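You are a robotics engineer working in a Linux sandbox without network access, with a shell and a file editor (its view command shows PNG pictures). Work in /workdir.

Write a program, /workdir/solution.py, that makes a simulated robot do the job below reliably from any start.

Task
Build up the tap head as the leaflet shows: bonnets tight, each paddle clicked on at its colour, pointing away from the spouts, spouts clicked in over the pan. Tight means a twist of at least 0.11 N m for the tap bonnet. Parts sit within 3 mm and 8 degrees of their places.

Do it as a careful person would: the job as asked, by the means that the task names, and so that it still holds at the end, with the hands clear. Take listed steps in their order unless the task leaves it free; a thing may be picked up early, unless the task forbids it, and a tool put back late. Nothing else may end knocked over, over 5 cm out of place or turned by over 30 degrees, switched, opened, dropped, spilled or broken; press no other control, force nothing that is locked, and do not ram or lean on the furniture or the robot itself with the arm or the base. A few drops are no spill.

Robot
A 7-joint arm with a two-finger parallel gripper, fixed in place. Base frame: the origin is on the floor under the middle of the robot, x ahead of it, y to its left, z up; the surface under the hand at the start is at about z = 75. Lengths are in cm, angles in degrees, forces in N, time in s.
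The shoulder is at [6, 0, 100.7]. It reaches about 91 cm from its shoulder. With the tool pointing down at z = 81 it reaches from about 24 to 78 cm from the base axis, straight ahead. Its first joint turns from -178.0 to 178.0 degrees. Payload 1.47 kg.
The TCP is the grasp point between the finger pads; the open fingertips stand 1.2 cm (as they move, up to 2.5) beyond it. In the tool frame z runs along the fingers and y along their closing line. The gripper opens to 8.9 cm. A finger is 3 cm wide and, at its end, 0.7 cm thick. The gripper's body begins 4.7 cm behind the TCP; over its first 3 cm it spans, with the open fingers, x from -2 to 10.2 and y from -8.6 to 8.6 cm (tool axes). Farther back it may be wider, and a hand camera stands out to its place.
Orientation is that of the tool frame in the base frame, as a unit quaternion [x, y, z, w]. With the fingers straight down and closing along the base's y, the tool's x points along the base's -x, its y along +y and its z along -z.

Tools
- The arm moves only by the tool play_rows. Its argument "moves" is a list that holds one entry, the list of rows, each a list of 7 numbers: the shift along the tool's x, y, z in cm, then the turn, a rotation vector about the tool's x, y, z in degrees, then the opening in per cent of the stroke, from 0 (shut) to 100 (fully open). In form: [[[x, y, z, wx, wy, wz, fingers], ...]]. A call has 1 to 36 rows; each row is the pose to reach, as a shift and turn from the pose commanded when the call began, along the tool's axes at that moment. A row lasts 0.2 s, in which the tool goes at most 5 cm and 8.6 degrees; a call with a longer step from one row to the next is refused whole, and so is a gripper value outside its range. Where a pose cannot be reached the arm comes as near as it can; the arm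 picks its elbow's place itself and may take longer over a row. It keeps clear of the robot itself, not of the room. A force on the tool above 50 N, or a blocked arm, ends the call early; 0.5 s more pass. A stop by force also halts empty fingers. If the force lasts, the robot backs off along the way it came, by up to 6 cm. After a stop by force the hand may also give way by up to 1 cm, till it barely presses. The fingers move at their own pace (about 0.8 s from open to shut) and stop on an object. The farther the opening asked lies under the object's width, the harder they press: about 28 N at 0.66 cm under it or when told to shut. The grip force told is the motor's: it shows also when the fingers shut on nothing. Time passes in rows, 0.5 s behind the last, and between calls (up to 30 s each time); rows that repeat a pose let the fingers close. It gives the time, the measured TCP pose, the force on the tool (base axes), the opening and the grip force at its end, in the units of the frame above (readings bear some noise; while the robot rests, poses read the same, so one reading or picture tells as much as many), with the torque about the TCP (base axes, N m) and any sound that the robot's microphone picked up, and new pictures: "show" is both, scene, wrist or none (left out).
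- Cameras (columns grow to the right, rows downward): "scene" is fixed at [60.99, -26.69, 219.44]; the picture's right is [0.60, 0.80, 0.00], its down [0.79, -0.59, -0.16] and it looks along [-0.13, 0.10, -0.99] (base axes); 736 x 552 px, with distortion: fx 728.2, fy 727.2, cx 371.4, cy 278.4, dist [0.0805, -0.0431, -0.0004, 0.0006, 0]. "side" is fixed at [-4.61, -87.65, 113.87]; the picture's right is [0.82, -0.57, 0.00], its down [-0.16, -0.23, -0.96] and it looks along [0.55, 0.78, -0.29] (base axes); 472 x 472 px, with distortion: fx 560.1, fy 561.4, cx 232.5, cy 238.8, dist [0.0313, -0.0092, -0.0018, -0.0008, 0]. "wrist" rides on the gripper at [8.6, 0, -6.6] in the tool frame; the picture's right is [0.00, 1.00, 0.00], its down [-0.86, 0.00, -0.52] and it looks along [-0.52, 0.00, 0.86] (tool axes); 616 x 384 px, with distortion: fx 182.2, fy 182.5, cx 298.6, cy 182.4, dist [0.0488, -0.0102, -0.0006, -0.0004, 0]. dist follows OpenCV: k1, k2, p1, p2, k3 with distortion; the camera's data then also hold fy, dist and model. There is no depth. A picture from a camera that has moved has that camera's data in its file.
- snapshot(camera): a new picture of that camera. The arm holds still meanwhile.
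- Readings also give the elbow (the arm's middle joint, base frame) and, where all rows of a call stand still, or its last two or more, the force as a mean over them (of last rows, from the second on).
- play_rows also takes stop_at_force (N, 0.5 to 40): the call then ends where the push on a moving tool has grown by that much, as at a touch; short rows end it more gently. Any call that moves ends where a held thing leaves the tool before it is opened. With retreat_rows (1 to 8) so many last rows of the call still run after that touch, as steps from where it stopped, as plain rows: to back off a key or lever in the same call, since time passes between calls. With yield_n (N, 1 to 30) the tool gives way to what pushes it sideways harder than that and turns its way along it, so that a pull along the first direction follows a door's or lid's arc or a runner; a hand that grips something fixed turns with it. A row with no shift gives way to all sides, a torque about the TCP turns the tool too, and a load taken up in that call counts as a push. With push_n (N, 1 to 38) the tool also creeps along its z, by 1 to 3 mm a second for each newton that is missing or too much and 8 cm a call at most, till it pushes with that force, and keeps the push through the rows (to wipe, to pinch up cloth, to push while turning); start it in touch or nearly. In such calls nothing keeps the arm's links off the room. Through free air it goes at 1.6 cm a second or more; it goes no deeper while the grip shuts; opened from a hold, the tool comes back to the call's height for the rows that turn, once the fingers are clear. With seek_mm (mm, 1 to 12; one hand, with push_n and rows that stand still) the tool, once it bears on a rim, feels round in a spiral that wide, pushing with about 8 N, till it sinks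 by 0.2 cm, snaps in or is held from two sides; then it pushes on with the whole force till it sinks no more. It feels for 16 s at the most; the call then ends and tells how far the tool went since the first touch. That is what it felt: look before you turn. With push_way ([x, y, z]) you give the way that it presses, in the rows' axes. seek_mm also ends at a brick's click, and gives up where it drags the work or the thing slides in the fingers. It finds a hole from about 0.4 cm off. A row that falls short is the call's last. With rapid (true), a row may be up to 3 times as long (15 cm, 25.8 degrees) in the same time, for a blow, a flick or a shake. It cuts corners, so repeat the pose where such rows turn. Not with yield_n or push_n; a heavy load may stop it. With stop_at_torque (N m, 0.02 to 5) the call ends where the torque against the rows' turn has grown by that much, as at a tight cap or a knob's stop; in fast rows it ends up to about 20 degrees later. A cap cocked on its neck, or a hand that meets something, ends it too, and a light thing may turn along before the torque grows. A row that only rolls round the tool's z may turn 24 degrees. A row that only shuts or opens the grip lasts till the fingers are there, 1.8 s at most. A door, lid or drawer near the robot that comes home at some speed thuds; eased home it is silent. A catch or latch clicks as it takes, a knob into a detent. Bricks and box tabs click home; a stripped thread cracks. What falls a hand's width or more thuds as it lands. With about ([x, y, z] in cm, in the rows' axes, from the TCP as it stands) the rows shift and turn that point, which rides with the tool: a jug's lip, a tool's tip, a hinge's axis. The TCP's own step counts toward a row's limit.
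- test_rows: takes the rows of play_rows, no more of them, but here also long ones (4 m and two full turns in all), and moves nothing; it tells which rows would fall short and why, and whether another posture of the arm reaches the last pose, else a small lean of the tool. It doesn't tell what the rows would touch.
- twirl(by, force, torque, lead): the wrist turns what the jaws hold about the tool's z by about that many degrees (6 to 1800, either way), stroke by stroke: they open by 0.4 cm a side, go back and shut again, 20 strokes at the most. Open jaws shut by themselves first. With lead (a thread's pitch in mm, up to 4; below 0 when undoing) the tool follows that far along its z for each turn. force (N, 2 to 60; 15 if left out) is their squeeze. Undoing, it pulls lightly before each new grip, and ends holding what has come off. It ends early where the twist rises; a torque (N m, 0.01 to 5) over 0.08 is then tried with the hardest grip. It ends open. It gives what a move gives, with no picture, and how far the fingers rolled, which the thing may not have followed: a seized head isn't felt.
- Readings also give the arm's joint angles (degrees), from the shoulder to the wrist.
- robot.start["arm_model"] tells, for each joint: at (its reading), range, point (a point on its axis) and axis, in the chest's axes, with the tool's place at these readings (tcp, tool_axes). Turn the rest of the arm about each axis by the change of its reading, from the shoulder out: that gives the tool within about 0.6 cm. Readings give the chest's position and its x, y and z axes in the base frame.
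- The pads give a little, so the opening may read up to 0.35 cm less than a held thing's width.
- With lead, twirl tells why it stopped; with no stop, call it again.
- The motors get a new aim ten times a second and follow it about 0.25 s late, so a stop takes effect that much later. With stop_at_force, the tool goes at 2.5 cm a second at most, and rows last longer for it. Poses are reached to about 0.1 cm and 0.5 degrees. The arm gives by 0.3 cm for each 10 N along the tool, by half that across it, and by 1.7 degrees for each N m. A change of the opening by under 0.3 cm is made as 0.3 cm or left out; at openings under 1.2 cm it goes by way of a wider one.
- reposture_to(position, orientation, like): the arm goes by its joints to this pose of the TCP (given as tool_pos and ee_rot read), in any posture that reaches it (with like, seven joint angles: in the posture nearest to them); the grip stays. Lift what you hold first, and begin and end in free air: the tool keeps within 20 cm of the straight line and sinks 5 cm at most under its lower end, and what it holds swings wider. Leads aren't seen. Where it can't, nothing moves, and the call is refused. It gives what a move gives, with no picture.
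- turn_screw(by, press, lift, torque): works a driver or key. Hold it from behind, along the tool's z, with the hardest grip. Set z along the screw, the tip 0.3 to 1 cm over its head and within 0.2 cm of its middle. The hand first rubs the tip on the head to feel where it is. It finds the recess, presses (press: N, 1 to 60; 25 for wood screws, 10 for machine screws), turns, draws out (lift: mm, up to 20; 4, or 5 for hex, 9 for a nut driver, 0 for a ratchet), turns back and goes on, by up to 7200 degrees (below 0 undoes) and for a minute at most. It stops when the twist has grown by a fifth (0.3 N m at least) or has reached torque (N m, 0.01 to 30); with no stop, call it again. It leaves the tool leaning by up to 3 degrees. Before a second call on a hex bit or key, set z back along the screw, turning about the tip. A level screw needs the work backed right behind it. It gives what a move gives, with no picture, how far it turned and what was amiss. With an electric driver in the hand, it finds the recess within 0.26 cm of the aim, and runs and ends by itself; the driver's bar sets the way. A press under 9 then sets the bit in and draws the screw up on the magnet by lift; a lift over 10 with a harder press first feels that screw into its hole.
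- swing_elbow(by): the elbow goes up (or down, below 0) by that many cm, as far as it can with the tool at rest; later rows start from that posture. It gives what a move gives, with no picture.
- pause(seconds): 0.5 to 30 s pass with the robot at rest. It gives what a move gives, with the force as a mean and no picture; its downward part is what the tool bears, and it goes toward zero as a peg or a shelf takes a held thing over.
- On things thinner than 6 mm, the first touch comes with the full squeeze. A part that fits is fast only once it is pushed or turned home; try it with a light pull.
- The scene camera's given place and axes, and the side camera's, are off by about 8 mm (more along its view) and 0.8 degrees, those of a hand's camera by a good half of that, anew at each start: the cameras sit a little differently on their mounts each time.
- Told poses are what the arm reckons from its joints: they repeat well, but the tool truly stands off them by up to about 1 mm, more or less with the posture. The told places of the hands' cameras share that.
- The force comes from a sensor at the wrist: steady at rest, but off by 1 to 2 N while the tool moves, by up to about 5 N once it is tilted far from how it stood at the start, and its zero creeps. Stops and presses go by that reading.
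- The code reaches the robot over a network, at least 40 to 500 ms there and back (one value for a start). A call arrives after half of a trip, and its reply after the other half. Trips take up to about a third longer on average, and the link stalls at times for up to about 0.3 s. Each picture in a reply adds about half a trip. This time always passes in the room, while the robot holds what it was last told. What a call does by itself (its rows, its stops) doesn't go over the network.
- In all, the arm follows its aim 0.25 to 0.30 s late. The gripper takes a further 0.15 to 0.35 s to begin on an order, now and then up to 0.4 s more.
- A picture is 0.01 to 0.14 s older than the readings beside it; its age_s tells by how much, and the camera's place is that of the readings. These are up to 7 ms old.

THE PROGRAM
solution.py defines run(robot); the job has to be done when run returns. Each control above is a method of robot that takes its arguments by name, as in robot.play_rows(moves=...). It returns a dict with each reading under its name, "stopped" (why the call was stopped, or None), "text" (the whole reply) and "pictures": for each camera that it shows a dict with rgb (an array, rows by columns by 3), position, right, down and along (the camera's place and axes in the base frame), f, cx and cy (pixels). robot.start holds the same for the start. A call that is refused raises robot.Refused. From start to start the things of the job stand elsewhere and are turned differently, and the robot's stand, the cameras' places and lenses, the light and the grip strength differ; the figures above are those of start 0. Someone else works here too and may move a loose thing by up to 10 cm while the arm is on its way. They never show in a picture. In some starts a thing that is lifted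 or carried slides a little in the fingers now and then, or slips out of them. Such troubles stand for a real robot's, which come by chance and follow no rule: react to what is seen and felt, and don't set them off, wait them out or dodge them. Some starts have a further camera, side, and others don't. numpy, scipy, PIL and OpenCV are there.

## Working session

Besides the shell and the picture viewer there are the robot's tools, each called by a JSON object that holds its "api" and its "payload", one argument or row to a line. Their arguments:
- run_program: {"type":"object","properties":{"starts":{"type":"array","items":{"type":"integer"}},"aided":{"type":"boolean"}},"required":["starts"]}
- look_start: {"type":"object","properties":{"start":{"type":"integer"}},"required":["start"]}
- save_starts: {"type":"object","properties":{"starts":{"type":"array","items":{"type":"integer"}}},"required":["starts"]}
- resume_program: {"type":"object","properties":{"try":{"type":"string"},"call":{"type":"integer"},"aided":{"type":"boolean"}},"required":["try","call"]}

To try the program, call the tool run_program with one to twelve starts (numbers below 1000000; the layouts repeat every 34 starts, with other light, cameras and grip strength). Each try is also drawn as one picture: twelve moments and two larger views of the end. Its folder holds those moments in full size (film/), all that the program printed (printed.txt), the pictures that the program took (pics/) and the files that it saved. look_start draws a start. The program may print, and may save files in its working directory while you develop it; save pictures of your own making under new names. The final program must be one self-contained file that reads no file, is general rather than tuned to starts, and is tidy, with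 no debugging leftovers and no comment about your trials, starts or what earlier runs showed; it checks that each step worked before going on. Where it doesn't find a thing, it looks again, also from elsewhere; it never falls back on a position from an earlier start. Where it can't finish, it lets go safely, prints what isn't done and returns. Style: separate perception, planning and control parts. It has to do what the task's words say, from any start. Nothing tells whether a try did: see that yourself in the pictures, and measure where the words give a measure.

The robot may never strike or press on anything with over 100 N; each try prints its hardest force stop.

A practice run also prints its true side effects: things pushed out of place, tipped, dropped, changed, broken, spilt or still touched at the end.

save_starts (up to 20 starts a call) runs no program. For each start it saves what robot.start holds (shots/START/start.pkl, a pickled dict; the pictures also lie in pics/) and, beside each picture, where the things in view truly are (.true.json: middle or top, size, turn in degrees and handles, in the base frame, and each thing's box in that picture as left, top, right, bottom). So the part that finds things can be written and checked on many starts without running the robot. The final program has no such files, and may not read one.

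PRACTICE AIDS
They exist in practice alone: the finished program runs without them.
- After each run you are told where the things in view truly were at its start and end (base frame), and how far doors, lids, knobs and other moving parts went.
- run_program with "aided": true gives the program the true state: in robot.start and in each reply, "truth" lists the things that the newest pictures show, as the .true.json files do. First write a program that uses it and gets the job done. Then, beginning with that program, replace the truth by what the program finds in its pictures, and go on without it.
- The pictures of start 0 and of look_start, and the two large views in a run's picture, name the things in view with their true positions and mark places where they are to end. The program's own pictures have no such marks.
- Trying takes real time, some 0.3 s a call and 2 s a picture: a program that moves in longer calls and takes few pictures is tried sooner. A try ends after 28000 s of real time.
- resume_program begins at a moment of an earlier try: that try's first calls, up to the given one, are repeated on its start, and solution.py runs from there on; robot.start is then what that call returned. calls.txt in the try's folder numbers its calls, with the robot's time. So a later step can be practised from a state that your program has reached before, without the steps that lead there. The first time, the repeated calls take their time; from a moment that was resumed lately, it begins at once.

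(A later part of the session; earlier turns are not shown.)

```bash
cd /workdir && cat src/30_bench*
```

```text
# =============================================================================
# Perception: what lies on the bench
# =============================================================================

def disc(width):
    return cv2.getStructuringElement(cv2.MORPH_ELLIPSE, (width, width))


def stamp(shape, outlines, grow=0):
    image = np.zeros(shape, np.uint8)
    for points in outlines:
        cv2.fillConvexPoly(image, cv2.convexHull(np.round(points * 16).astype(np.int32)), 1, shift=4)
    return cv2.dilate(image, disc(2 * grow + 1))


def blobs(mask):
    """The (column, row) cells of each connected patch of a mask."""
    count, labels = cv2.connectedComponents(mask.astype(np.uint8))
    cells = np.argwhere(labels)
    return [cells[labels[tuple(cells.T)] == k, ::-1] for k in range(1, count)]


def steepness(view, points):
    rays = view.camera.p - points
    return rays[..., 2] / np.linalg.norm(rays, axis=-1)


def best_views(views, points, count=4):
    """The views that show some points best: whole, near and from above."""
    def worth(view):
        middle = points.mean(0)
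        shown = (view.sample(view.map("open"), points) > 0.99).mean()
        return shown ** 2 * max(steepness(view, middle) - 0.45, 0) / np.linalg.norm(view.camera.p - middle)

    return [view for view in sorted(views, key=worth, reverse=True)[:count] if worth(view) > 0]


class Grid:
    """Square cells over the station, laid out along the head's axes."""
    STEP = 0.2
    HALF = np.array([36.0, 62.0])
    SHAPE = tuple(2 * round(half / 0.2) + 1 for half in HALF)

    def __init__(self, head):
        self.frame = head.spot(-5, 0, 0)

    def cells(self, points):
        """(column, row) of some points."""
        return ((self.frame.local(points)[..., :2] + self.HALF) / self.STEP)[..., ::-1]

    def place(self, cell, yaw=0.0):
        return self.frame @ Pose.flat(*(np.asarray(cell)[::-1] * self.STEP - self.HALF), 0.0, yaw)

    def cover(self, solids, grow=0.0):
        return stamp(self.SHAPE, [self.cells(solid) for solid in solids], round(grow / self.STEP)) > 0


class Ground(Grid):
    """The footprints of all things: the cells where no good view sees wood. What is explained gets erased."""

    def __init__(self, views, head):
        super().__init__(head)
        self.views = views
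        points = plane_grid(self.frame.raised(0.8), *self.HALF, self.STEP)
        worth = np.array([view.sample(view.map("open"), points) * steepness(view, points) for view in views], np.float32)
        order = np.argsort(-worth, 0)[:4]
        self.usable = np.take_along_axis(worth, order, 0) > 0.5
        self.shares = [np.nonzero((order == k) & self.usable) for k in range(len(views))]
        self.pixels = [view.project(points[share[1:]]).astype(np.float32) for view, share in zip(views, self.shares)]
        self.hidden = ~self.usable

        self.solid, self.dark = (self.layers(name, 1.0).min(0) for name in ("solid", "dark"))
        self.shine = np.nan_to_num(np.sort(self.layers("shine", np.nan), 0)[1])
        self.colour = colour_masks(self.layers("tint", [0.0, 0.0])[0])
        floor = (self.solid > 0.5).mean(1) > 0.9
        self.bench = np.convolve(floor, np.ones(7), "same")[:, None] == 0
        self.solid *= self.bench * ~tape_cells(self.colour["yellow"] & (self.solid > 0.3), ~self.usable[1])

    def layers(self, name, unseen):
        """A pixel map as each cell's best views show it."""
        layers = np.full(self.usable.shape + np.shape(unseen), unseen, np.float32)
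        for view, share, pixels in zip(self.views, self.shares, self.pixels):
            layers[share] = lookup(PIXEL_MAPS[name](view), pixels)
        return layers

    def erase(self, solids):
        for view, share, pixels in zip(self.views, self.shares, self.pixels):
            self.hidden[share] |= lookup(view.paint(solids, 2), pixels) > 0
        self.solid[self.hidden.all(0) & self.usable[0] | self.cover(solids, 0.3)] = 0.0

    def heights(self):
        """How high the things not yet explained may be: low in front, and as steep as a leaflet at the back.

        Off the bench there is a token height, so that nothing gets set down there.
        """
        footprints = cv2.morphologyEx(((self.solid > 0.5) & self.usable[0]).astype(np.uint8), cv2.MORPH_OPEN, disc(9))
        back = np.arange(self.SHAPE[0]) * self.STEP - self.HALF[0] - 7.0
        return np.where(self.bench, footprints * np.clip(1.75 * back, 5.0, 27.0)[:, None], 0.25).astype(np.float32)

    def matches(self, kind, evidence):
        """The poses at which a long thing's footprint stands out, the best first."""
        evidence = cv2.morphologyEx(evidence, cv2.MORPH_CLOSE, disc(5))[::2, ::2]
        scores = []
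        for yaw in range(0, 180, 3):
            inside = stamp((73, 73), [(kind.solids[0] @ about_z(yaw).T)[:, 1::-1] * 0.95 / (2 * self.STEP) + 36])
            band = cv2.dilate(inside, disc(7)) - cv2.dilate(inside, disc(3))
            scores.append(cv2.filter2D(evidence, -1, inside / inside.sum() - band / band.sum()))
        best = np.max(scores, 0) * (np.abs(np.arange(evidence.shape[1]) * 2 * self.STEP - self.HALF[1]) < STATION_HALF_WIDTH - 4)
        while best.max() > 0.45:
            column, row = cv2.minMaxLoc(best)[3]
            yield self.place((2 * column, 2 * row), 3 * np.argmax([score[row, column] for score in scores]))
            cv2.circle(best, (column, row), 8, 0.0, -1)

    def patches(self, colour, smallest, largest):
        """The middle of each footprint of a colour and an area, turned along its length."""
        mask = cv2.morphologyEx(self.solid * self.colour[colour], cv2.MORPH_CLOSE, disc(5))
        found = []
        for cells in blobs(cv2.blur(mask, (3, 3)) > 0.35):
            if smallest < len(cells) * self.STEP ** 2 < largest:
                along = np.linalg.svd(cells - cells.mean(0), full_matrices=False)[2][0]
                found.append(self.place(cells.mean(0), heading(along[::-1])))
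        return found

    def glints(self, barred):
        """(strength, place) of small spots that shine like chrome, outside of some barred cells."""
        lines = np.maximum(*(cv2.morphologyEx(self.shine, cv2.MORPH_OPEN, np.ones(shape, np.uint8))
                             for shape in ((1, 17), (17, 1))))
        spots = cv2.GaussianBlur(self.shine - lines, (0, 0), 2.2)
        peaks = (spots == cv2.dilate(spots, disc(13))) & (spots > 0.03) & self.bench & ~barred
        return [(float(spots[row, column]), self.place((column, row))) for row, column in np.argwhere(peaks)]


def tape_cells(yellow, seen_once):
    """The cells of long yellow lines, but for those on which something yellow lies. Where seen once, a line strays."""
    yellow = yellow.astype(np.uint8)
    runs = cv2.blur(cv2.dilate(yellow, np.ones((1, 3), np.uint8)).astype(np.float32), (1, 61)) > 0.8
    lines = cv2.dilate(runs.astype(np.uint8), np.ones((81, 3), np.uint8))
    lines |= cv2.dilate(lines, np.ones((21, 13), np.uint8)) * seen_once
    beside = cv2.morphologyEx(yellow * (1 - lines), cv2.MORPH_OPEN, np.ones((3, 2), np.uint8))
    return (yellow * lines * (1 - cv2.dilate(beside, np.ones((1, 21), np.uint8)))) > 0


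def colour_masks(tint):
    u, v = np.moveaxis(tint, -1, 0)
    return {"red": v > 1.5, "orange": (v > 0.25) & (v <= 1.5), "yellow": (u > 1.2) & (v < -0.1),
            "blue": u < -0.9, "grey": (u > -0.9) & (u < 1.2) & (np.abs(v) <= 0.25)}


def settle(kind, guesses, views, shift=0.5, spin=8.0):
    """The thing at the best of some guessed poses, after fitting."""
    best = Thing(kind, guesses[0])
    for guess in guesses:
        thing = Thing(kind, guess)
        seen = best_views(views, np.vstack(thing.solids)[::3])
        if seen:
            thing.pose, thing.support = fit_outline(kind, guess, seen, on_bench(kind, thing.upright, shift, spin))
            best = max(best, thing, key=lambda t: t.support)
    return best


HOLLOWS = {PADDLE: (0.14, 0.68), BONNET: (0.9, 1.41)}      # radii within the hollow of an underside, and on its rim


def hollow_shows(kind, end, views):
    """How surely, from 0 to 1, some views show the dark hollow of a part's underside in an end face at a pose."""
    depths = [0.0]
    centres = plane_grid(end, 0.3, 0.3, 0.1).reshape(-1, 1, 3)
    for view in views:
        facing = unit(view.camera.p - end.p) @ end.R[:, 2]
        if facing > 0.3 and (view.sample(view.map("open"), end.at(ring(HOLLOWS[kind][1] + 0.4, 0))) > 0.99).all():
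            hole, rim = (view.sample(view.map("light"), centres + ring(r, 0, 12) @ end.R.T) for r in HOLLOWS[kind])
            depths.append((1 - hole.mean(1) / (np.sort(rim, 1)[:, 1] + 1)).max())
    return float(ramp(np.max(depths), 0.15, 0.4))


def hollow_clue(thing, views):
    """What speaks for the pose of a paddle or a bonnet besides its outline: its hollow is on the underside."""
    if thing.kind not in HOLLOWS:
        return 0.0
    top = Pose.flat(0, 0, thing.kind.height)
    under, over = (hollow_shows(thing.kind, thing.pose @ end, views) for end in (thing.kind.overturn @ top, top))
    return 0.2 * (under - over) + 0.05 * thing.upright


def lies(kind, spot):
    """The poses in which a part can lie with the middle and the length of its footprint at a spot."""
    return [kind.laid(rest, spot @ Pose.flat(0, 0, 0, yaw)) for rest, lie in enumerate(kind.rests)
            for yaw in ((0,) if kind.round and abs(lie.R[2, 2]) > 0.9 else (0, 180))]


def find_hollow_part(kind, spot, views, shift):
    """The paddle or the bonnet, lying in any way, whose footprint is at a spot."""
    near = best_views(views, spot.p[None])
    return max((settle(kind, [pose], views, shift, 15.0) for pose in lies(kind, spot)),
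               key=lambda thing: thing.support + hollow_clue(thing, near))


def find_plunger(spot, views):
    """The plunger, standing or lying, whose cup is at a spot."""
    lying = [spot @ Pose.flat(0, 0, 0, yaw) @ PLUNGER.rests[1].shifted([0, 0.5, 0]) for yaw in range(0, 360, 20)]
    return settle(PLUNGER, [spot] + lying, views, 0.5, 12.0)


def find_leaflet(ground):
    """The leaflet, in slices: it leans back at 60 degrees from its front edge."""
    solid = cv2.morphologyEx((ground.solid > 0.5).astype(np.uint8), cv2.MORPH_CLOSE, disc(7))
    solid = cv2.morphologyEx(solid, cv2.MORPH_OPEN, np.ones((33, 33), np.uint8))
    columns = np.abs(np.arange(Grid.SHAPE[1]) * Grid.STEP - Grid.HALF[1]) < STATION_HALF_WIDTH - 2
    cells = max(blobs(solid * columns * (np.arange(Grid.SHAPE[0]) > Grid.SHAPE[0] // 2)[:, None]), key=len, default=[])
    if len(cells) * Grid.STEP ** 2 < 300:
        return []
    front = np.array([(c, cells[cells[:, 0] == c, 1].min()) for c in np.unique(cells[:, 0])])
    dy, dx, *middle = cv2.fitLine(front[10:-10].astype(np.float32), cv2.DIST_WELSCH, 0, 0.01, 0.01).ravel()
    edge = ground.place(middle, heading([dx * np.sign(dy), abs(dy)]) - 90)
    spread = edge.local([ground.place(cell).p for cell in cells[::7]])
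    sides = spread[spread[:, 0] < 7, 1]
    slices = [box((x, 22.0), (sides.min() - 0.2, sides.max() + 0.2), (0, 1.75 * (x + 0.6))) for x in np.arange(0, 15, 0.5)]
    return [Thing(Kind("leaflet", slices, []), edge)]


def find_long_things(ground, wanted):
    """The pan and the grille, if they are still loose, and the two dark holders."""
    things = []
    for kinds in ((PAN,), (RACK, PEG_PLATE), (RACK, PEG_PLATE), (GRILLE,)):
        kinds = [kind for kind in kinds if kind in wanted and kind not in [thing.kind for thing in things]]
        if kinds:
            evidence = {PAN: ground.solid * (1 - ground.dark), GRILLE: np.maximum(ground.solid, ground.dark * ground.bench)}
            for guess in islice(ground.matches(kinds[0], evidence.get(kinds[0], ground.solid)), 3):
                thing = max((settle(kind, [guess], ground.views, 0.8, 3.0) for kind in kinds), key=lambda t: t.support)
                if thing.support > 0.3:
                    things.append(thing)
                    ground.erase(thing.solids)
                    ground.dark[ground.cover(thing.solids, 1.0)] = 0.0
                    break
    return things


def find_spouts(rack, views):
    """The spouts that stand in a rack."""
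    found = []
    for hole in RACK_HOLES:
        guesses = [rack.pose @ Pose.flat(0, hole, RACK_FLOOR, yaw) @ SPOUT_LEAN for yaw in range(0, 360, 10)]
        seen = best_views(views, guesses[0].p + ring(4, 7, 8), 6)
        shine = [np.mean([view.sample(view.map("shine"), pose.at(ARCH[1:-1])) for view in seen]) for pose in guesses]
        pose, support = fit_outline(SPOUT, guesses[int(np.argmax(shine))], seen, [(np.zeros(3), 8 * UP)])
        if support > 0.22:
            found.append(Thing(SPOUT, pose, support=support))
    return found


def floor_height(points, things, carriers=(TAP_HEAD, PEG_PLATE, RACK, GRILLE), inset=0.0):
    """The level that a part at each of some places must be resting on."""
    tops = BENCH_Z
    for thing in things:
        if thing.kind in carriers and thing.upright:
            spots = thing.pose.local(points)[..., :2]
            for solid in thing.kind.solids:
                over = ((solid.min(0)[:2] + inset < spots) & (spots < solid.max(0)[:2] - inset)).all(-1)
                tops = np.maximum(tops, over * (thing.pose.p[2] + solid[:, 2].max()))
    return tops


def find_springs(ground, things):
    """Whatever shines like a spring. Only a close look tells for sure, and whether it stands or lies."""
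    head = things[0]
    barred = [solid for thing in things[1:] if thing.kind is not PEG_PLATE for solid in thing.solids]
    barred += [head.pose.at(solid) for solid in (BLOCK, LUGS, POCKET[0])]
    footprints = cv2.blur(ground.solid, (5, 5))
    found = []
    for strength, spot in ground.glints(ground.cover(barred, 0.3)):
        floor = floor_height(spot.p, things)
        if floor > BENCH_Z or lookup(footprints, ground.cells(spot.p[None]))[0] > 0.4:
            spring = settle(SPRING, [spot.at_height(floor)], ground.views)
            found.append(replace(spring, support=spring.support + strength))
    return [spring for spring in found if spring.support > 0.24]


@dataclass
class Stock:
    """What is known to be on the bench."""
    head: Head
    fixed: list                                  # the tap head and what has been fitted to it
    loose: list = field(default_factory=list)
    unknown: np.ndarray = None                   # heights of all else, on the Grid
    letdowns: list = field(default_factory=list)     # (kind, place) where a part was not found or not got hold of
    botched: list = field(default_factory=list)      # (hold, tool pose) of each grasp that failed
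    missing: list = field(default_factory=list)      # dropped parts, each where it was last known to be
    album: list = field(default_factory=list)        # (view, the things as they were then)

    @property
    def things(self):
        return self.fixed + self.loose

    @property
    def racks(self):
        return [thing for thing in self.loose if thing.kind is RACK]

    def beyond_tape(self, pose):
        return abs(self.head.pose.local(pose.p)[1]) - STATION_HALF_WIDTH

    def forget_near(self, part, reach):
        """Strikes the loose and the missing parts of its kind off that were thought to lie where a part is."""
        self.loose, self.missing = ([thing for thing in things if thing.kind is not part.kind
                                     or np.linalg.norm(thing.middle - part.middle) > reach]
                                    for things in (self.loose, self.missing))

    def remember(self, views):
        for view, _ in self.album:
            view.forget()
        things = [replace(thing) for thing in self.things]
        self.album += [(view, things) for view in views]

    def changes_since(self, things):
        """The solids of what is known to have come or gone since there were some things."""
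        return [solid for some, others in ((things, self.things), (self.things, things)) for thing in some
                if not any(other.kind.name == thing.kind.name and np.linalg.norm(other.pose.p - thing.pose.p) < 0.7
                           for other in others) for solid in thing.solids]

    def pictures_of(self, part, shun, roomy):
        """From the album before a part was taken, four pictures that would show it well now and can be taken again."""
        reach = 4 + part.kind.size + 6 * (part.searches % 4)
        spots = plane_grid(Pose.flat(*part.middle[:2], floor_height(part.middle, self.things) + 1), reach, reach, reach / 4)
        ranked = []
        for view, things in self.album[:part.taken_after]:
            telling = view.sample(view.map("open") * (1 - view.paint(self.changes_since(things), 2)), spots)
            distance = max(np.linalg.norm(view.camera.p - spots, axis=-1).mean(), 16)
            ranked.append(((telling * steepness(view, spots)).mean() ** 2 / distance / (1 + shun.count(view)), view, things))
            view.forget()
        chosen = []
        for _, view, things in sorted(ranked, key=lambda entry: -entry[0]):
            if all(np.linalg.norm(view.camera.p - other.camera.p) > 7 for other, _ in chosen) and roomy(view.tool):
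                chosen.append((view, things))
        return chosen[:4]

    def doubt(self, thing):
        """Notes a letdown. A part that a look round might not find again counts as missing."""
        self.letdowns.append((thing.kind, thing.middle))
        if (thing.witnesses or thing.kind is SPOUT and thing.taken_after) and thing in self.loose:
            self.loose.remove(thing)
            self.missing.append(thing)

    def doubts(self, thing):
        """How often a part of this kind was looked or reached for at this place in vain."""
        return sum(kind is thing.kind and np.linalg.norm(place - thing.middle) < 0.8 for kind, place in self.letdowns)

    def botches(self, hold, pose):
        """How often a hold has failed with the jaws much as they are at a pose."""
        return sum(other is hold and np.linalg.norm(tool.p - pose.p) < 2.5 and abs(tool.R[:, 1] @ pose.R[:, 1]) > 0.9
                   for other, tool in self.botched)

    def promise(self, thing):
        """How good a choice a thing is.

        A dropped part comes first, but a spout that lies on the bench waits till the rack has room to stand it up in.
        Things beyond the tape rather belong to others, and a rack tips least if its middle spout is the last to go.
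        """
        waits = thing.kind is SPOUT and thing.top < BENCH_Z + 2
        balances = thing.kind is SPOUT and any(np.linalg.norm(rack.pose.p - thing.pose.p) < 2 for rack in self.racks)
        return (thing.support + 0.8 * bool(thing.witnesses) - 1.2 * waits - 0.3 * (not thing.upright) - 0.25 * balances
                - 0.5 * self.doubts(thing) - 0.06 * max(self.beyond_tape(thing.pose) + 2, 0))

    def update(self, views):
        """Finds all things in and near the station anew."""
        ground = Ground(views, self.head)
        self.loose = [thing for thing in self.loose if thing.witnesses]
        ground.erase([solid for thing in self.things for solid in thing.solids])
        for leaflet in find_leaflet(ground):
            self.loose.append(leaflet)
            ground.erase(leaflet.solids[::6])
        self.loose += find_long_things(ground, {PAN, GRILLE, RACK, PEG_PLATE} - {thing.kind for thing in self.fixed})
        for spout in [spout for rack in self.racks for spout in find_spouts(rack, views)]:
            self.forget_near(spout, 1.5)
            self.loose.append(spout)

        def keep(thing, least, colour=""):
            if thing.support > least and self.beyond_tape(thing.pose) < 10:
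                self.loose.append(replace(thing, colour=colour))
                ground.erase(thing.solids)

        for colour in COLOURS:
            for spot in ground.patches(colour, 2.0, 20.0):
                keep(find_hollow_part(PADDLE, spot, views, 0.8), 0.42, colour)
        for spot in ground.patches("orange", 0.4, 4.0):
            keep(find_plunger(spot, views), 0.32)
        for spot in ground.patches("grey", 4.0, 12.0):
            keep(find_hollow_part(BONNET, spot, views, 0.5), 0.4)
        for spring in find_springs(ground, self.things):
            keep(spring, 0.0)
        self.unknown = ground.heights()
        self.remember(views)

    def check_springs(self, view, area, half_x, half_y):
        """Replaces the springs guessed on a patch by those that a close view shows there. Gives these."""
        found = springs_in(view, area, half_x, half_y, partial(floor_height, things=self.things))
        for guess in [thing for thing in self.loose if thing.kind is SPRING]:
            if any(np.linalg.norm(guess.middle - spring.middle) < 1.25 for spring in found):
                self.loose.remove(guess)
            elif (np.abs(area.local(guess.middle)[:2]) < [half_x, half_y]).all():
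                self.loose.remove(guess)
                self.doubt(guess)
        self.loose += found
        return found

    def refit(self, thing, views, shift):
        """Fits a loose part's pose to close views. Gives how well the last of them bears it out."""
        if thing.witnesses:
            fit = refit_stray if len(views) == 1 else fit_stray
            thing.pose = fit(thing, views + thing.witnesses, self.things, 0.3).pose
            return max(support_of(thing, view) for view in views)
        elif thing.kind is SPRING:
            if len(views) == 1:
                middle = thing.middle
                found = self.check_springs(views[0], Pose.flat(*middle[:2], middle[2] - 0.7), shift, shift)
                if not found:
                    return 0.0
                nearest = min(found, key=lambda spring: np.linalg.norm(spring.middle - middle))
                thing.pose, thing.support = nearest.pose, nearest.support
                self.loose[self.loose.index(nearest)] = thing
                return thing.support
        elif thing.kind is GRILLE and thing.bottom > BENCH_Z + 0.5:
            seen = match_shading(thing, views[0], 0.2)
            thing.pose = seen.pose
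            return seen.support
        elif thing.kind is SPOUT:
            rack = min(self.racks, key=lambda t: np.linalg.norm(t.pose.p - thing.pose.p))
            hole = rack.pose.inverse() @ thing.pose
            rack.pose, _ = fit_outline(RACK, rack.pose, views, on_bench(RACK, True, shift, 3.0))
            thing.pose, _ = fit_outline(SPOUT, rack.pose @ hole, views, [(np.zeros(3), 8 * UP)])
        else:
            spin = 3.0 if thing.kind in (PAN, GRILLE) else 10.0
            thing.pose, _ = fit_outline(thing.kind, thing.pose, views, on_bench(thing.kind, thing.upright, shift, spin))
        thing.support = support_of(thing, views[-1])
        return thing.support
```

```bash
cd /workdir && cat src/55_plan*
```

```text
# =============================================================================
# Planning: free space, grasps and routes
# =============================================================================

def skin(solids, spacing):
    """Points spread over the surface of some convex solids."""
    points = []
    for solid in solids:
        lattice = box(*(np.linspace(a, b, 2 + int((b - a) / spacing)) for a, b in zip(solid.min(0), solid.max(0))))
        faces = ConvexHull(solid).equations
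        depth = (lattice @ faces[:, :3].T + faces[:, 3]).max(1)
        points += [solid, lattice[(depth < 1e-6) & (depth > -0.4 * spacing)]]
    return np.vstack(points)


@lru_cache(maxsize=None)
def hand_points(opening):
    """Points on the fingers, and on the rest of the hand, in the tool frame."""
    solids = finger_solids(opening)
    return skin(solids[0:3] + solids[4:7], 0.6), skin([solids[3], solids[7]] + HAND_BODY, 1.5)


class Space(Grid):
    """How high things stand on the bench, and how far points stay from them."""
    MARGINS = np.array([0.0, 0.2, 0.4, 0.8, 1.4, 2.2])
    COLUMN = 12.0                                # radius kept free round the robot's own column

    def __init__(self, stock, shoulder, without):
        super().__init__(stock.head)
        self.shoulder = shoulder
        self.heights = np.zeros(self.SHAPE, np.float32)
        solids = [solid for thing in stock.things if thing is not without for solid in thing.solids]
        for solid in sorted(solids, key=lambda solid: solid[:, 2].max()):
            hull = cv2.convexHull(np.round(self.cells(solid) * 16).astype(np.int32))
            cv2.fillConvexPoly(self.heights, hull, float(solid[:, 2].max() - self.frame.p[2]), shift=4)
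        own = self.cover(without.solids if without else [], 1.2)
        self.heights = np.maximum(self.heights, stock.unknown * ~own)
        self.grown = [cv2.dilate(self.heights, disc(2 * round(margin / self.STEP) + 1)) for margin in self.MARGINS]

    def room(self, points, floor=-np.inf, coarse=True):
        """How far the nearest of some points stays from all that rises over a floor."""
        cells = np.round(self.cells(points)).astype(int)
        index = tuple(np.clip(cells[..., 1 - k], 0, self.SHAPE[k] - 1) for k in (0, 1))
        room = np.full(points.shape[:-1], -1.0)
        for margin, grown in list(zip(self.MARGINS, self.grown))[3 * coarse:]:
            tops = grown[index] + self.frame.p[2]
            room = np.maximum(room, np.minimum(np.where(tops > floor + 0.1, points[..., 2] - tops, 9.0), margin + 0.1))
        column = np.linalg.norm((points - self.shoulder)[..., :2], axis=-1) - self.COLUMN
        return np.minimum(room, np.where(points[..., 2] < self.shoulder[2] - 8, column, 9.0)).min(-1)

    def free_spots(self):
        """Places on the bench, inside the station, with nothing near."""
        free = cv2.distanceTransform((self.heights < 0.2).astype(np.uint8), cv2.DIST_L2, 5) * self.STEP
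        spots = [self.frame.at([x, y, 0]) for x in np.arange(-16, 14, 2.0) for y in np.arange(-36, 37, 2.0)]
        return [(spot, float(lookup(free, self.cells(spot[None]))[0])) for spot in spots
                if 36 < np.linalg.norm((spot - self.shoulder)[:2]) < 62]


@dataclass(frozen=True)
class Hold:
    """A way to take a part, told in the level frame that it rests in."""
    width: float                                 # between the pads
    squeeze: float                               # how far under its width the jaws are sent
    edge: tuple                                  # best and greatest height at which the pads' edge meets it
    yaws: tuple                                  # headings of the tool
    pitches: tuple
    offsets: tuple = (0.0,)                      # of the part from the middle of the pads
    at: tuple = (0, 0, 0)                        # the point of the part that it is taken at
    slack: tuple = (0,)                          # turns that the closing jaws may give it
    gaps: tuple = (1.6, 0.7)                     # how much wider than the part the jaws are on the way down
    tip_to: float = None                         # the pitch at which it is set down, if the hand is to tip it over


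ALL_ROUND = tuple(range(0, 360, 10))
LEANS = (0, 12, -12, 24, 36, 48)
OFF_MIDDLE = (0.0, 0.5, -0.5, 0.9, -0.9)
UNHOOK = Pose.flat(0, 0, -3.0)                   # draws the fingers out of a spout's arch or a grille's slots


def paddle_tipping(*yaws):
    return [Hold(5.83, 0.7, (0.12, 0.45), yaws, (0, -8, 8), (-0.6, -0.3), at=(1.83, 0, 0.95), tip_to=62)]


def grille_on_edge(yaw):
    """By its tab, to stand it up or to set it down elsewhere."""
    return [Hold(0.6, 0.6, (1.65, 2.5), (yaw,), (62,), at=(0, 0, 2.2), tip_to=-4),
            Hold(0.6, 0.6, (2.4, 2.8), (yaw,), (0, 15, 30), (1.2,), at=(0, 0, 2.6))]


def spout_lying(side):
    """By its leg, to stand it up; or by its collar, its arch or its whole width, to lay it down elsewhere."""
    return [Hold(1.0, 1.0, (0.12, 0.3), (-90 * side,), (62, 55), (-1.5,), at=(0, 0, 3.5), tip_to=-28),
            Hold(1.6, 1.0, (0.15, 0.55), (90, 270), (0, 15, -15), OFF_MIDDLE[:3], at=(0, 0, 1.9))] \
        + [Hold(1.5, 1.5, (0.12, 0.45), (90 - side * angle, 270 - side * angle), (0, 15, -15), at=arch_point(angle, 2.75))
           for angle in (45, 90, 135)] \
        + [Hold(7.0, 0.9, (0.12, 0.45), (90, 270), (0, 15, -15), OFF_MIDDLE[:3], at=(-3.0, 0, 4.3))]


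HOLDS = {                                        # for each rest; only the very first hold serves to fit the part
    PAN: [[Hold(5.6, 1.3, (1.0, 1.4), (90, 270), (0, 10, -10)),
           Hold(5.6, 1.3, (1.65, 1.65), (90, 270), (0,), gaps=(0.6,))]],
    GRILLE: [[Hold(0.6, 0.6, (1.9, 2.4), (0, 180), (0, 10, -10, 20, -20)),
              Hold(4.7, 0.7, (0.5, 1.2), (90, 270), (0, 10, -10))], grille_on_edge(0), grille_on_edge(180),
             [Hold(0.4, 0.4, (2.15, 2.6), (0, 180), (-28,), tip_to=67),
              Hold(0.4, 0.4, (1.9, 2.4), (0, 180), (0, 10, -10, 20, -20))]],
    PLUNGER: [[Hold(0.6, 0.6, (2.6, 3.2), ALL_ROUND, LEANS, OFF_MIDDLE)],
              [Hold(0.6, 0.6, (0.08, 0.15), (90,), (-16, -10, -22), (1.5,), at=(0, 0, 4.1), tip_to=70),
               Hold(1.6, 0.5, (0.15, 0.6), (90, 270), LEANS, OFF_MIDDLE + (1.3, -1.3), at=(0, 0, 0.5)),
               Hold(0.6, 0.6, (0.1, 0.36), (90, 270), LEANS, (0.0, 1.4, -1.4), at=(0, 0, 2.8)),
               Hold(4.65, 0.6, (0.1, 0.35), (0, 180), LEANS, (0.0, 1.2, -1.2), at=(0, 0, 2.3))]],
    SPRING: [[Hold(1.4, 0.7, (0.7, 1.1), ALL_ROUND, LEANS, OFF_MIDDLE + (1.15, -1.15))],
             [Hold(1.4, 0.7, (0.12, 0.45), (90, 270), (0,), (-1.0, -0.6), at=(0, 0, 0.75), tip_to=62),
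              Hold(1.4, 0.7, (0.12, 0.55), (90, 270), LEANS, OFF_MIDDLE + (1.3, -1.3), at=(0, 0, 0.75)),
              Hold(1.5, 0.7, (0.3, 1.05), (0, 180), LEANS, OFF_MIDDLE + (1.2, -1.2), at=(0, 0, 0.75)),
              Hold(1.95, 0.9, (0.2, 0.8), (20, 45, 70, 110, 135, 160, 200, 225, 250, 290, 315, 340), LEANS, OFF_MIDDLE,
                   at=(0, 0, 0.75))]],
    BONNET: [[Hold(3.14, 1.3, (0.4, 1.1), ALL_ROUND, LEANS, OFF_MIDDLE)],
             [Hold(3.14, 1.0, (0.6, 1.0), (90,), (0, -12), (-0.7,), at=(0, 0, 0.9), tip_to=62),
              Hold(3.14, 1.0, (0.6, 1.1), (90, 270), LEANS, OFF_MIDDLE, at=(0, 0, 0.9)),
              Hold(1.8, 0.7, (0.8, 2.0), (0, 180), LEANS, OFF_MIDDLE, at=(0, 0, 0.9))],
             [Hold(3.14, 1.0, (0.45, 1.0), ALL_ROUND, (-24,), (-0.3,), tip_to=64),
              Hold(3.14, 1.0, (0.4, 1.1), ALL_ROUND, LEANS, OFF_MIDDLE)]],
    PADDLE: [[Hold(2.16, 1.3, (0.3, 1.0), (180, 173, 187, 0, 7, -7), LEANS + (-24,), OFF_MIDDLE),
              Hold(1.6, 0.7, (0.2, 0.7), (0, 180), LEANS + (-24,), OFF_MIDDLE, at=(3.2, 0, 0)),
              Hold(5.83, 0.7, (0.15, 0.55), (90, 270), LEANS, OFF_MIDDLE, at=(1.83, 0, 0)),
              Hold(2.16, 0.7, (0.3, 1.0), (20, -20, 160, 200, 35, -35, 145, 215), LEANS, OFF_MIDDLE)]]
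    + [tipping + [Hold(width, 0.7, (0.3, 1.0), (0, 180), LEANS, OFF_MIDDLE, at=(0, 0, 0.95))]
       for tipping, width in ((paddle_tipping(90), 1.9), (paddle_tipping(270), 1.9), (paddle_tipping(90, 270), 2.16))],
    SPOUT: [[Hold(1.0, 1.0, (4.5, 4.5), (180,), (0,), (1.0,), slack=(0, 8, -8, 16, -16))], spout_lying(1), spout_lying(-1)],
}


@dataclass(frozen=True)
class Grasp:
    tool: Pose                                   # the tool in the part's frame, once it is held
    opening: float                               # on the way down to it
    cost: float
    rest: np.ndarray                             # how the part is turned when set down from this grasp
    hold: Hold
    slack: float
    fits: bool                                   # good enough to fit the part with

    def on(self, pose):
        """Where the tool goes to take a part at a pose."""
        return Pose(pose.p, about_z(self.slack) @ pose.R) @ self.tool

    def levelled(self, pose, flat):
        """For a part that leans: the tool meets it at the same point, but turned as if it lay flat."""
        tool = pose.inverse() @ (flat @ self.tool).shifted(pose.at(self.hold.at) - flat.at(self.hold.at))
        return replace(self, tool=tool, rest=self.rest @ self.tool.R @ tool.R.T, slack=0.0, fits=False)


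def pinch(yaw, pitch, offset, tips, width):
    """The tool round the vertical through the origin, with the lowest corner of its pads at a height."""
    R = tool_axes(yaw, pitch)
    end = np.array([offset, 0.0, fingertip_reach(width)])
    lowest = np.array([-1.5 * np.sign(pitch), 0.0, end[2]])
    return Pose(np.r_[-(R @ end)[:2], tips - (R @ lowest)[2]], R)


def pad_rise(pitch, offset):
    """How much higher than their lowest corner the pads meet a part."""
    return (1.5 + offset * np.sign(pitch)) * abs(np.sin(np.radians(pitch)))


@lru_cache(maxsize=None)
def all_grasps(kind, rest):
    """The grasps that the holds of a part allow in one of its rests."""
    lying, grasps = kind.rests[rest], []
    for rank, hold in enumerate(HOLDS[kind][rest]):
        best, highest = hold.edge
        for yaw, pitch, offset, slack in product(hold.yaws, hold.pitches, hold.offsets, hold.slack):
            rise = pad_rise(pitch, offset)
            skew = 0 if kind.round else abs(wrap(4 * yaw)) / 4
            cost = 4 * rank + abs(pitch - hold.pitches[0]) / 15 + abs(offset - hold.offsets[0]) + (abs(slack) + skew) / 15
            low = max(best - 0.4 * rise, min(best, 0.15))
            if low + rise > highest:
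                continue
            for tips in (low, highest - rise) if highest - rise > low + 0.2 else (low,):
                tool = lying.inverse() @ pinch(yaw, pitch, offset, tips, hold.width).shifted(lying.at(hold.at) * [1, 1, 0])
                left = tool_axes(yaw, hold.tip_to or pitch) @ tool.R.T
                grasps += [Grasp(tool, hold.width + gap, cost + 3 * (tips - low) + (1.6 - gap) / 2, left, hold, slack,
                                 fits=rest == rank == 0) for gap in hold.gaps]
    return grasps


def hooks(thing, grasp):
    """Whether a part that has been tipped over would catch on fingers that rose straight up."""
    return thing.kind in (SPOUT, GRILLE) and grasp.hold.tip_to is not None


def grasps_of(thing):
    """All grasps of a part as it lies. One that leans on something is not tipped before it has been laid flat."""
    grasps, flat = all_grasps(thing.kind, thing.rest), thing.settled(BENCH_Z).pose
    if flat.R[2] @ thing.pose.R[2] > np.cos(np.radians(8)):
        return grasps
    plain = [grasp for grasp in grasps if grasp.hold.tip_to is None]
    return [grasp.levelled(thing.pose, flat) for grasp in plain] + [replace(grasp, cost=grasp.cost + 3) for grasp in plain]


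class Planner:
    """Plans for the bench as it is known, leaving out the part in question."""

    def __init__(self, kinematics, stock, without=None):
        self.kin, self.stock = kinematics, stock
        self.space = Space(stock, kinematics.shoulder, without)

    def strain(self, pose, opening, floor):
        """What a tool pose costs for want of room; infinite where the hand would touch something."""
        fingers, body = hand_points(round(opening, 1))
        body_room = self.space.room(pose.at(body))
        finger_room = self.space.room(pose.at(fingers), floor, coarse=False)
        if body_room < 0.3 or finger_room < 0.04:
            return np.inf
        return 4 * max(0.9 - finger_room, 0) + 0.6 * (2.3 - body_room) ** 2 + (self.kin.polar(pose)[5] / 180 - 1) ** 2

    def reaches(self, *poses, roll=Kinematics.MOST_ROLL):
        """Whether the arm gets to some poses with its wrist clear of things."""
        for pose in poses:
            angles = self.kin.solve(pose)
            if angles is None or abs(angles[6]) > roll \
                    or self.space.room(self.kin.forward(angles)[1][4] + ring(6.0, -6.0)) < 0.5:
                return False
        return True

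    def grasps(self, thing):
        """The grasps of a part that have room and are in reach, the best first."""
        options = grasps_of(thing)
        queue = [(grasp.cost, False, k) for k, grasp in enumerate(options)]
        heapq.heapify(queue)
        while queue:
            cost, weighed, k = heapq.heappop(queue)
            pose = options[k].on(thing.pose)
            if weighed:
                if self.reaches(pose, hover_over(thing, pose)):
                    yield options[k]
            elif self.kin.may_reach(pose):
                width = options[k].hold.width
                tips = pose.at(face(1.5, width / 2, fingertip_reach(width)))[:, 2].min()
                floor = tips + 0.3 if thing.witnesses else min(thing.bottom, tips - 0.1)
                strain = self.strain(pose, options[k].opening, floor)
                botches = self.stock.botches(options[k].hold, pose)
                if np.isfinite(strain) and botches < 2:
                    heapq.heappush(queue, (cost + strain + 2 * botches, True, k))

    def best_goal(self, grasp, goals, suits=lambda pose: True):
        """Of some (cost, pose) for a held part, the best that suits and that the hand can bring it down to, or None."""
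        ranked = [(cost + self.strain(pose @ grasp.tool, grasp.hold.width + 0.8, np.inf), pose) for cost, pose in goals]
        for cost, pose in sorted(ranked, key=lambda entry: entry[0]):
            if np.isfinite(cost) and self.reaches(pose @ grasp.tool, (pose @ grasp.tool).raised(6.0)) and suits(pose):
                return pose
        return None

    def to_place(self, thing, place):
        """(grasp, the part's pose at its place) for fitting it in one go, or None."""
        turns = range(0, 360, 15) if thing.kind.round else (0, 180) if thing.kind in (PAN, GRILLE) else (0,)
        goals = [(0.0, place @ Pose.flat(0, 0, 0, yaw)) for yaw in turns]
        for grasp in islice(self.grasps(thing), 30 if thing.upright else 0):
            goal = grasp.fits and self.best_goal(grasp, goals)
            if goal:
                return grasp, goal
        return None

    def to_free_spot(self, thing):
        """(grasp, the part's pose elsewhere) for setting it down where it is easier to take, or None."""
        plans = ((grasp, self.free_goal(thing, grasp)) for grasp in islice(self.grasps(thing), 8))
        return next((plan for plan in plans if plan[1]), None)

    def free_goal(self, thing, grasp):
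        """A pose in which a held part can be set down, or None. One that is to lie must then be easy to stand up."""
        def suits(pose):
            lying = Thing(thing.kind, pose).settled(BENCH_Z)
            if hooks(thing, grasp) and not self.reaches((pose @ grasp.tool @ UNHOOK).raised(4.0)):
                return False
            return lying.upright or any(other.hold.tip_to for other in islice(self.grasps(lying), 1))

        places = self.rack_holes() if thing.kind is SPOUT and grasp.rest[2, 2] > 0.5 else self.bench_spots(thing, grasp)
        return next(filter(None, (self.best_goal(grasp, goals, suits) for goals in islice(places, 40))), None)

    def bench_spots(self, thing, grasp):
        """For one free spot after another, the best first, the (cost, pose) in which a held part has room there."""
        points = skin(thing.kind.solids, 1.0) @ grasp.rest.T
        foot = -points[:, 2].min() * UP
        spots = [(np.linalg.norm(spot - thing.pose.p) / 25 + max(8 - free, 0), spot)
                 for spot, free in self.space.free_spots() if free > 3 and np.linalg.norm((spot - thing.pose.p)[:2]) > 3]
        for _, spot in sorted(spots, key=lambda entry: entry[0])[::3]:
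            spins = {yaw: about_z(heading(spot - self.kin.shoulder) + yaw) for yaw in range(-180, 180, 20)}
            goals = [(0 if thing.kind.round else abs(yaw) / 60, Pose(spot + foot, spin @ grasp.rest))
                     for yaw, spin in spins.items() if self.space.room(spot + foot + points @ spin.T, spot[2]) > 1.4]
            if goals:
                yield goals

    def rack_holes(self):
        """For each hole of the rack, the (cost, pose) in which a spout has room there and can be taken again."""
        arch = np.vstack(SPOUT_SOLIDS[3:])
        for rack, hole in product(self.stock.racks, RACK_HOLES):
            poses = [rack.pose @ Pose.flat(0, hole, RACK_FLOOR, yaw) for yaw in range(0, 360, 15)]
            yield [(0.0, pose) for pose in poses
                   if self.space.room(pose.at(arch)) > 0.8 and any(self.grasps(Thing(SPOUT, pose)))]

    def lookout(self, points, height, axes, mount, shun=()):
        """A tool pose with the hand camera some height over some points, turned as near to some axes as can be.

        It keeps away from the camera places that are to be shunned, and from those with something in the way.
        """
        middle = points.mean(0)
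        outward = unit((middle - self.kin.shoulder) * [1, 1, 0])
        turned = [axes] + [tool_axes(heading(outward) + 180 + yaw, pitch)
                           for pitch in (5, 20, 40) for yaw in (0, 25, -25, 50, -50, 90, -90, 130, -130)]
        places = []
        for (back, side), rise in product(((0, 0), (3, 0), (-3, 0), (0, 3), (0, -3), (6, 0), (-6, 0), (5, 5), (5, -5),
                                           (10, 0), (15, 0)), (0, 3, 7)):
            place = middle + (height + rise) * UP - back * outward + side * np.cross(UP, outward)
            hidden = self.space.room(np.linspace(middle, place, 25)[8:], coarse=False) < 0.6
            known = sum(np.linalg.norm(place - other) < 2.5 for other in shun)
            places.append((np.hypot(back, side) / 2 + rise / 4 + 3 * hidden + 4 * known, place))
        options = [(cost + np.linalg.norm(turn_vector(R @ axes.T)) / 90, Pose(place - R @ mount.p, R))
                   for R in turned for cost, place in places]
        for _, pose in sorted(options, key=lambda entry: entry[0]):
            x, y, z = (pose @ mount).local(points).T
            if (np.abs(x) < 1.2 * z).all() and (y > -0.85 * z).all() and (y < 0.3 * z).all() \
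                    and self.kin.may_reach(pose) and self.roomy(pose) and self.reaches(pose):
                return pose
        raise Trouble("no pose to look from")

    def clear(self, poses, openings, load=(), tight=()):
        """Whether the hand, at some openings and with the points of its load, keeps well off all things.

        Right over some tight poses less room will do.
        """
        hands = [hand_points(round(opening, 1)) for opening in openings]
        points = np.vstack([fingers[::3] for fingers, _ in hands] + [hands[-1][1], *load])
        for pose in poses:
            aside = min([np.abs(pose.at(points[::20]) - end.at(points[::20]))[:, :2].max() for end in tight], default=99)
            if self.space.room(pose.at(points), coarse=aside > 3) < min(1.45, 0.25 + 0.2 * aside):
                return False
        return True

    def roomy(self, pose):
        """Whether the hand keeps well off all things at a pose, however wide its jaws are."""
        return self.clear([pose], [0.0, 4.0, FULL_OPENING])

    def route(self, start, goal, wrist, opening, load=()):
        """A path that goes up as far as needed, sweeps round the robot and comes straight down."""
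        for tight, height, (inner, outer) in product(((), (start, goal)), (0, 10, 13, 17, 22, 28, 34),
                                                     ((0, 99), (34, 64), (40, 52))):
            ends = [pose.at_height(max(pose.p[2], BENCH_Z + height)) for pose in (start, goal)]
            vias = [self.kin.within(pose, inner, outer) for pose in ends]
            for first, last in ((ends[0], ends[1]), (start, ends[1]), (ends[0], goal), (start, goal)):
                sweep = self.kin.sweep([first, *vias, last], wrist)
                if self.clear(sweep[::-1], [opening], load, tight) and self.reaches(first, *sweep[::-4], roll=np.inf):
                    return cornered(line(start, first), sweep, line(last, goal))
        raise Trouble("no free way for the arm")


def hover_over(thing, grasp_pose):
    """The pose above a grasp from which the hand camera sees the part beyond the fingertips."""
    tips = grasp_pose.at([0, 0, 2.5])[2]
    return grasp_pose.raised(thing.top + 4.0 - tips)
```

```bash
cd /workdir && cat src/25_fit* && cat dev/ed.py && cat dev/resume.py && cat dev/exp.py | head -40
```

```text
# =============================================================================
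# Perception: fitting a thing's outline to pictures
# =============================================================================

def outline(view, solids):
    """Points on the outline of some convex solids that a view shows, and their outward pixel directions."""
    eye = view.camera.p

    def flatten(points):
        return (points[:, :2] - eye[:2]) / np.maximum(eye[2] - points[:, 2:], 0.5) * view.focal[0]

    hulls = [solid[cv2.convexHull(flatten(solid).astype(np.float32), returnPoints=False)[:, 0]] for solid in solids]
    points, normals = [], []
    for hull in hulls:
        loop = np.vstack([hull, hull[:1]])
        lengths = np.r_[0, np.cumsum(np.linalg.norm(np.diff(flatten(loop), axis=0), axis=1))]
        marks = np.arange(0.7, lengths[-1] - 0.1, 1.5)
        here, ahead = (np.stack([np.interp(m, lengths, c) for c in loop.T], 1) for m in (marks, marks + 0.1))
        bare = np.ones(len(here), bool)
        for other in hulls:
            if other is not hull:
                corners = flatten(other)
                sides = np.roll(corners, -1, 0) - corners
                inward = sides[:, ::-1] * [-1, 1] / (np.linalg.norm(sides, axis=1, keepdims=True) + 1e-9)
                bare &= (flatten(here) @ inward.T - (corners * inward).sum(1)).min(1) < -0.3
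        along = view.project(ahead) - view.project(here)
        points.append(here[bare])
        normals.append((along[:, ::-1] * [-1, 1] / (np.linalg.norm(along, axis=1, keepdims=True) + 1e-9))[bare])
    points, normals = np.vstack(points), np.vstack(normals)
    pixels = view.project(points)
    shown = np.all([lookup(view.map("open"), pixels + t * normals) > 0.99 for t in (-2, 3)], 0)
    return points[shown], normals[shown]


def edge_profiles(view, pixels, normals, offsets):
    """How much each offset along each normal looks like an edge; changes of hue count most."""
    inner, outer = (lookup(view.rgb, pixels[:, None] + normals[:, None] * (offsets + shift)[:, None])
                    for shift in (-0.9, 0.9))
    grey = (inner - outer).mean(-1, keepdims=True)
    contrast = np.linalg.norm(inner - outer - grey, axis=-1) + 0.3 * np.abs(grey[..., 0])
    return np.tanh(contrast / (0.25 * view.map("level")))


def fit_outline(kind, pose, views, freedoms, rounds=2):
    """Moves a pose till the thing's outline lies on edges. Gives the pose and how well edges bear it out.

    Each freedom is (shift, turn) in the base frame: the farthest that the pose may be off in that way.
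    """
    def moved(pose, amounts):
        shift, spin = np.tensordot(amounts, freedoms, 1)
        return Pose(pose.p + shift, turn(spin) @ pose.R)

    freedoms = np.array(freedoms, float)
    count, support = len(freedoms), 0.0
    if count < 4:
        lattice, sizes = np.array(list(product(np.linspace(-1, 1, 9), repeat=count))), (1.0, 0.3, 0.09)
    else:
        lattice, sizes = np.random.default_rng(0).uniform(-1, 1, (1500, count)), np.geomspace(0.7, 0.07, 6)
        lattice[0] = 0.0
    for _ in range(rounds):
        seen = []
        for view in views:
            groups = kind.looks_from(pose.local(view.camera.p))
            points, normals = map(np.vstack, zip(*(outline(view, [pose.at(s) for s in group]) for group in groups)))
            pixels, own = view.project(points), pose.local(points)
            slopes = [((view.project(moved(pose, 0.1 * e).at(own)) - pixels) * normals).sum(1) * 10 for e in np.eye(count)]
            seen.append((view, pixels, normals, np.array(slopes).T))
        slopes = np.vstack([s[3] for s in seen])
        if len(slopes) < 10:
            return pose, 0.0
        reach = np.ceil(1.4 * np.abs(slopes).sum(1).max())
        offsets = np.arange(-reach, reach + 0.1, 0.25)
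        edges = np.vstack([edge_profiles(*s[:3], offsets) for s in seen if len(s[1])]).astype(np.float32)
        amounts = np.zeros(count)
        for size in sizes:
            blur = max(2.4, size * np.percentile(np.abs(slopes), 90) * 0.7)
            smooth = cv2.GaussianBlur(edges, (0, 0), blur, sigmaY=1e-3)
            trials = amounts + size * lattice
            columns = np.clip(np.round((trials @ slopes.T + reach) * 4).astype(int), 0, len(offsets) - 1)
            scores = smooth[np.arange(len(slopes)), columns].mean(1)
            best = np.argmax(scores - 0.005 * (trials ** 2).sum(1))
            amounts, support = trials[best], float(scores[best])
        pose, freedoms = moved(pose, amounts), freedoms * 0.4
    return pose, support


def on_bench(kind, upright, shift, spin):
    """The freedoms of a thing that rests on something level."""
    still = np.zeros(3)
    ways = [([shift, 0, 0], still), ([0, shift, 0], still)]
    return ways if kind.round and upright else ways + [(still, spin * UP)]


def in_space(thing, shift):
    """The freedoms of a thing that may lie in any way; it turns about its middle."""
    lever = thing.middle - thing.pose.p
    angle = shift / np.linalg.norm(np.vstack(thing.solids) - thing.middle, axis=1).max()
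    return [(shift * axis, np.zeros(3)) for axis in np.eye(3)] \
        + [(np.cross(lever, angle * axis), np.degrees(angle * axis)) for axis in np.eye(3)]


def support_of(thing, view):
    """How well a view bears out a thing's pose. A long thing's ends must show as well as its sides."""
    pose, support = fit_outline(thing.kind, thing.pose, [view], on_bench(thing.kind, True, 0.08, 0.3), 1)
    if thing.kind in (PAN, GRILLE):
        points, normals = outline(view, [pose.at(solid) for solid in thing.kind.looks[0]])
        ends = np.abs(pose.local(points)[:, 0]) < thing.kind.looks[0][0][:, 0].max() - 0.3
        if ends.sum() > 8:
            edges = edge_profiles(view, view.project(points[ends]), normals[ends], np.arange(-1.0, 1.1, 0.5))
            print("   ends", round(support, 2), round(float(edges.mean(0).max()), 2))  # DEV
            return min(support, float(edges.mean(0).max()))
    return support


def sub(f,a,b,n=1):
    import glob
    f=glob.glob(f'/workdir/src/{f}*')[0]
    s=open(f).read(); assert a in s,(f,a[:80]); open(f,'w').write(s.replace(a,b,n))

# ---- dev: resume a recorded try with the job's state rebuilt ----
import pickle as _pk, glob as _gl
def resumed_job(robot, name, first):
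    d = sorted(_gl.glob(f'/workdir/runs/*{name}'))[-1]
    start = dict(_pk.load(open(d + '/log.pkl', 'rb'))[0][2]); now = robot.start
    robot.start = start; job = Job(robot); robot.start = now
    arm, rig = job.arm, job.arm.rig
    rig.error, rig.wood, rig.white, rig.mount, hp, hc = [Pose(*x) if isinstance(x, list) else x for x in _pk.load(open(d + '/calib.pkl', 'rb'))]
    arm.mounts = [rig.mount] * 30; arm.reading = now; arm.aim = told_tool(now); arm.grip = now['opening'] - (1.0 if now['grip_force'] > 5 else 0)
    job.head = job.scout.head = Head(hp, hc); job.stock = Stock(job.head, [Thing(TAP_HEAD, hp)], unknown=np.zeros(Grid.SHAPE, np.float32)); job.hands = Handler(arm, job.stock)
    steps = job.steps()
    while steps and first not in steps[0][0]:
        what, step = steps.pop(0)
        if what.startswith('fitting'): job.stock.fixed.append(step.args[0])
        if what.startswith('tight'): step.args[0].pose = step.args[0].pose.raised(THREAD_END_Z - THREAD_START_Z)
    return job, steps
def run(robot):
    name, first, *count = open('/workdir/dev/resume.txt').read().strip().split('|')
    job, steps = resumed_job(robot, name, first)
    if 'experiment' in globals(): return experiment(job, steps)
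    job.hands.free_the_hand(); job.look_round()
    for step in steps[:int(count[0]) if count else 99]:
        if not job.persist(*step): break
    job.stand_clear(); print('resumed run ends')
def experiment(job, steps):
    arm, hands = job.arm, job.hands
    job.look_round()
    def comb(part, x, z, width, off=0):
        pose = part.pose @ Pose.flat(0, 0, 0, off) @ Pose.flat(x, 0, z) @ pinch(180, 0, 0, 0.0, width)
        hands.travel(pose.raised(6.0), width + 3)
        arm.feel(pose, 0.3, 3.0); arm.load(); f0 = np.array(arm.reading['ft_force'])
        arm.set_grip(width + 0.1); arm.load()
        print(part.name, off, 'force', (arm.reading['ft_force'] - f0).round(1), arm.opening, arm.reading['grip_force'])
        hands.let_go()
        seen = fitted_part(part, hands.look_at(part)); print([ (t['name'], t['yaw']) for t in arm.robot.snapshot(camera='wrist')['truth'] if part.kind.name in t['name']])
    sp = [t for t in job.stock.fixed if t.kind is SPOUT]; pd = [t for t in job.stock.fixed if t.kind is PADDLE]
    comb(sp[1], -5.2, 5.0, 1.0); comb(sp[2], -5.2, 5.0, 1.0, 10); comb(sp[2], -5.2, 5.0, 1.0)
    comb(pd[1], 3.2, 0, 1.6, 10); comb(pd[1], 3.2, 0, 1.6)
```

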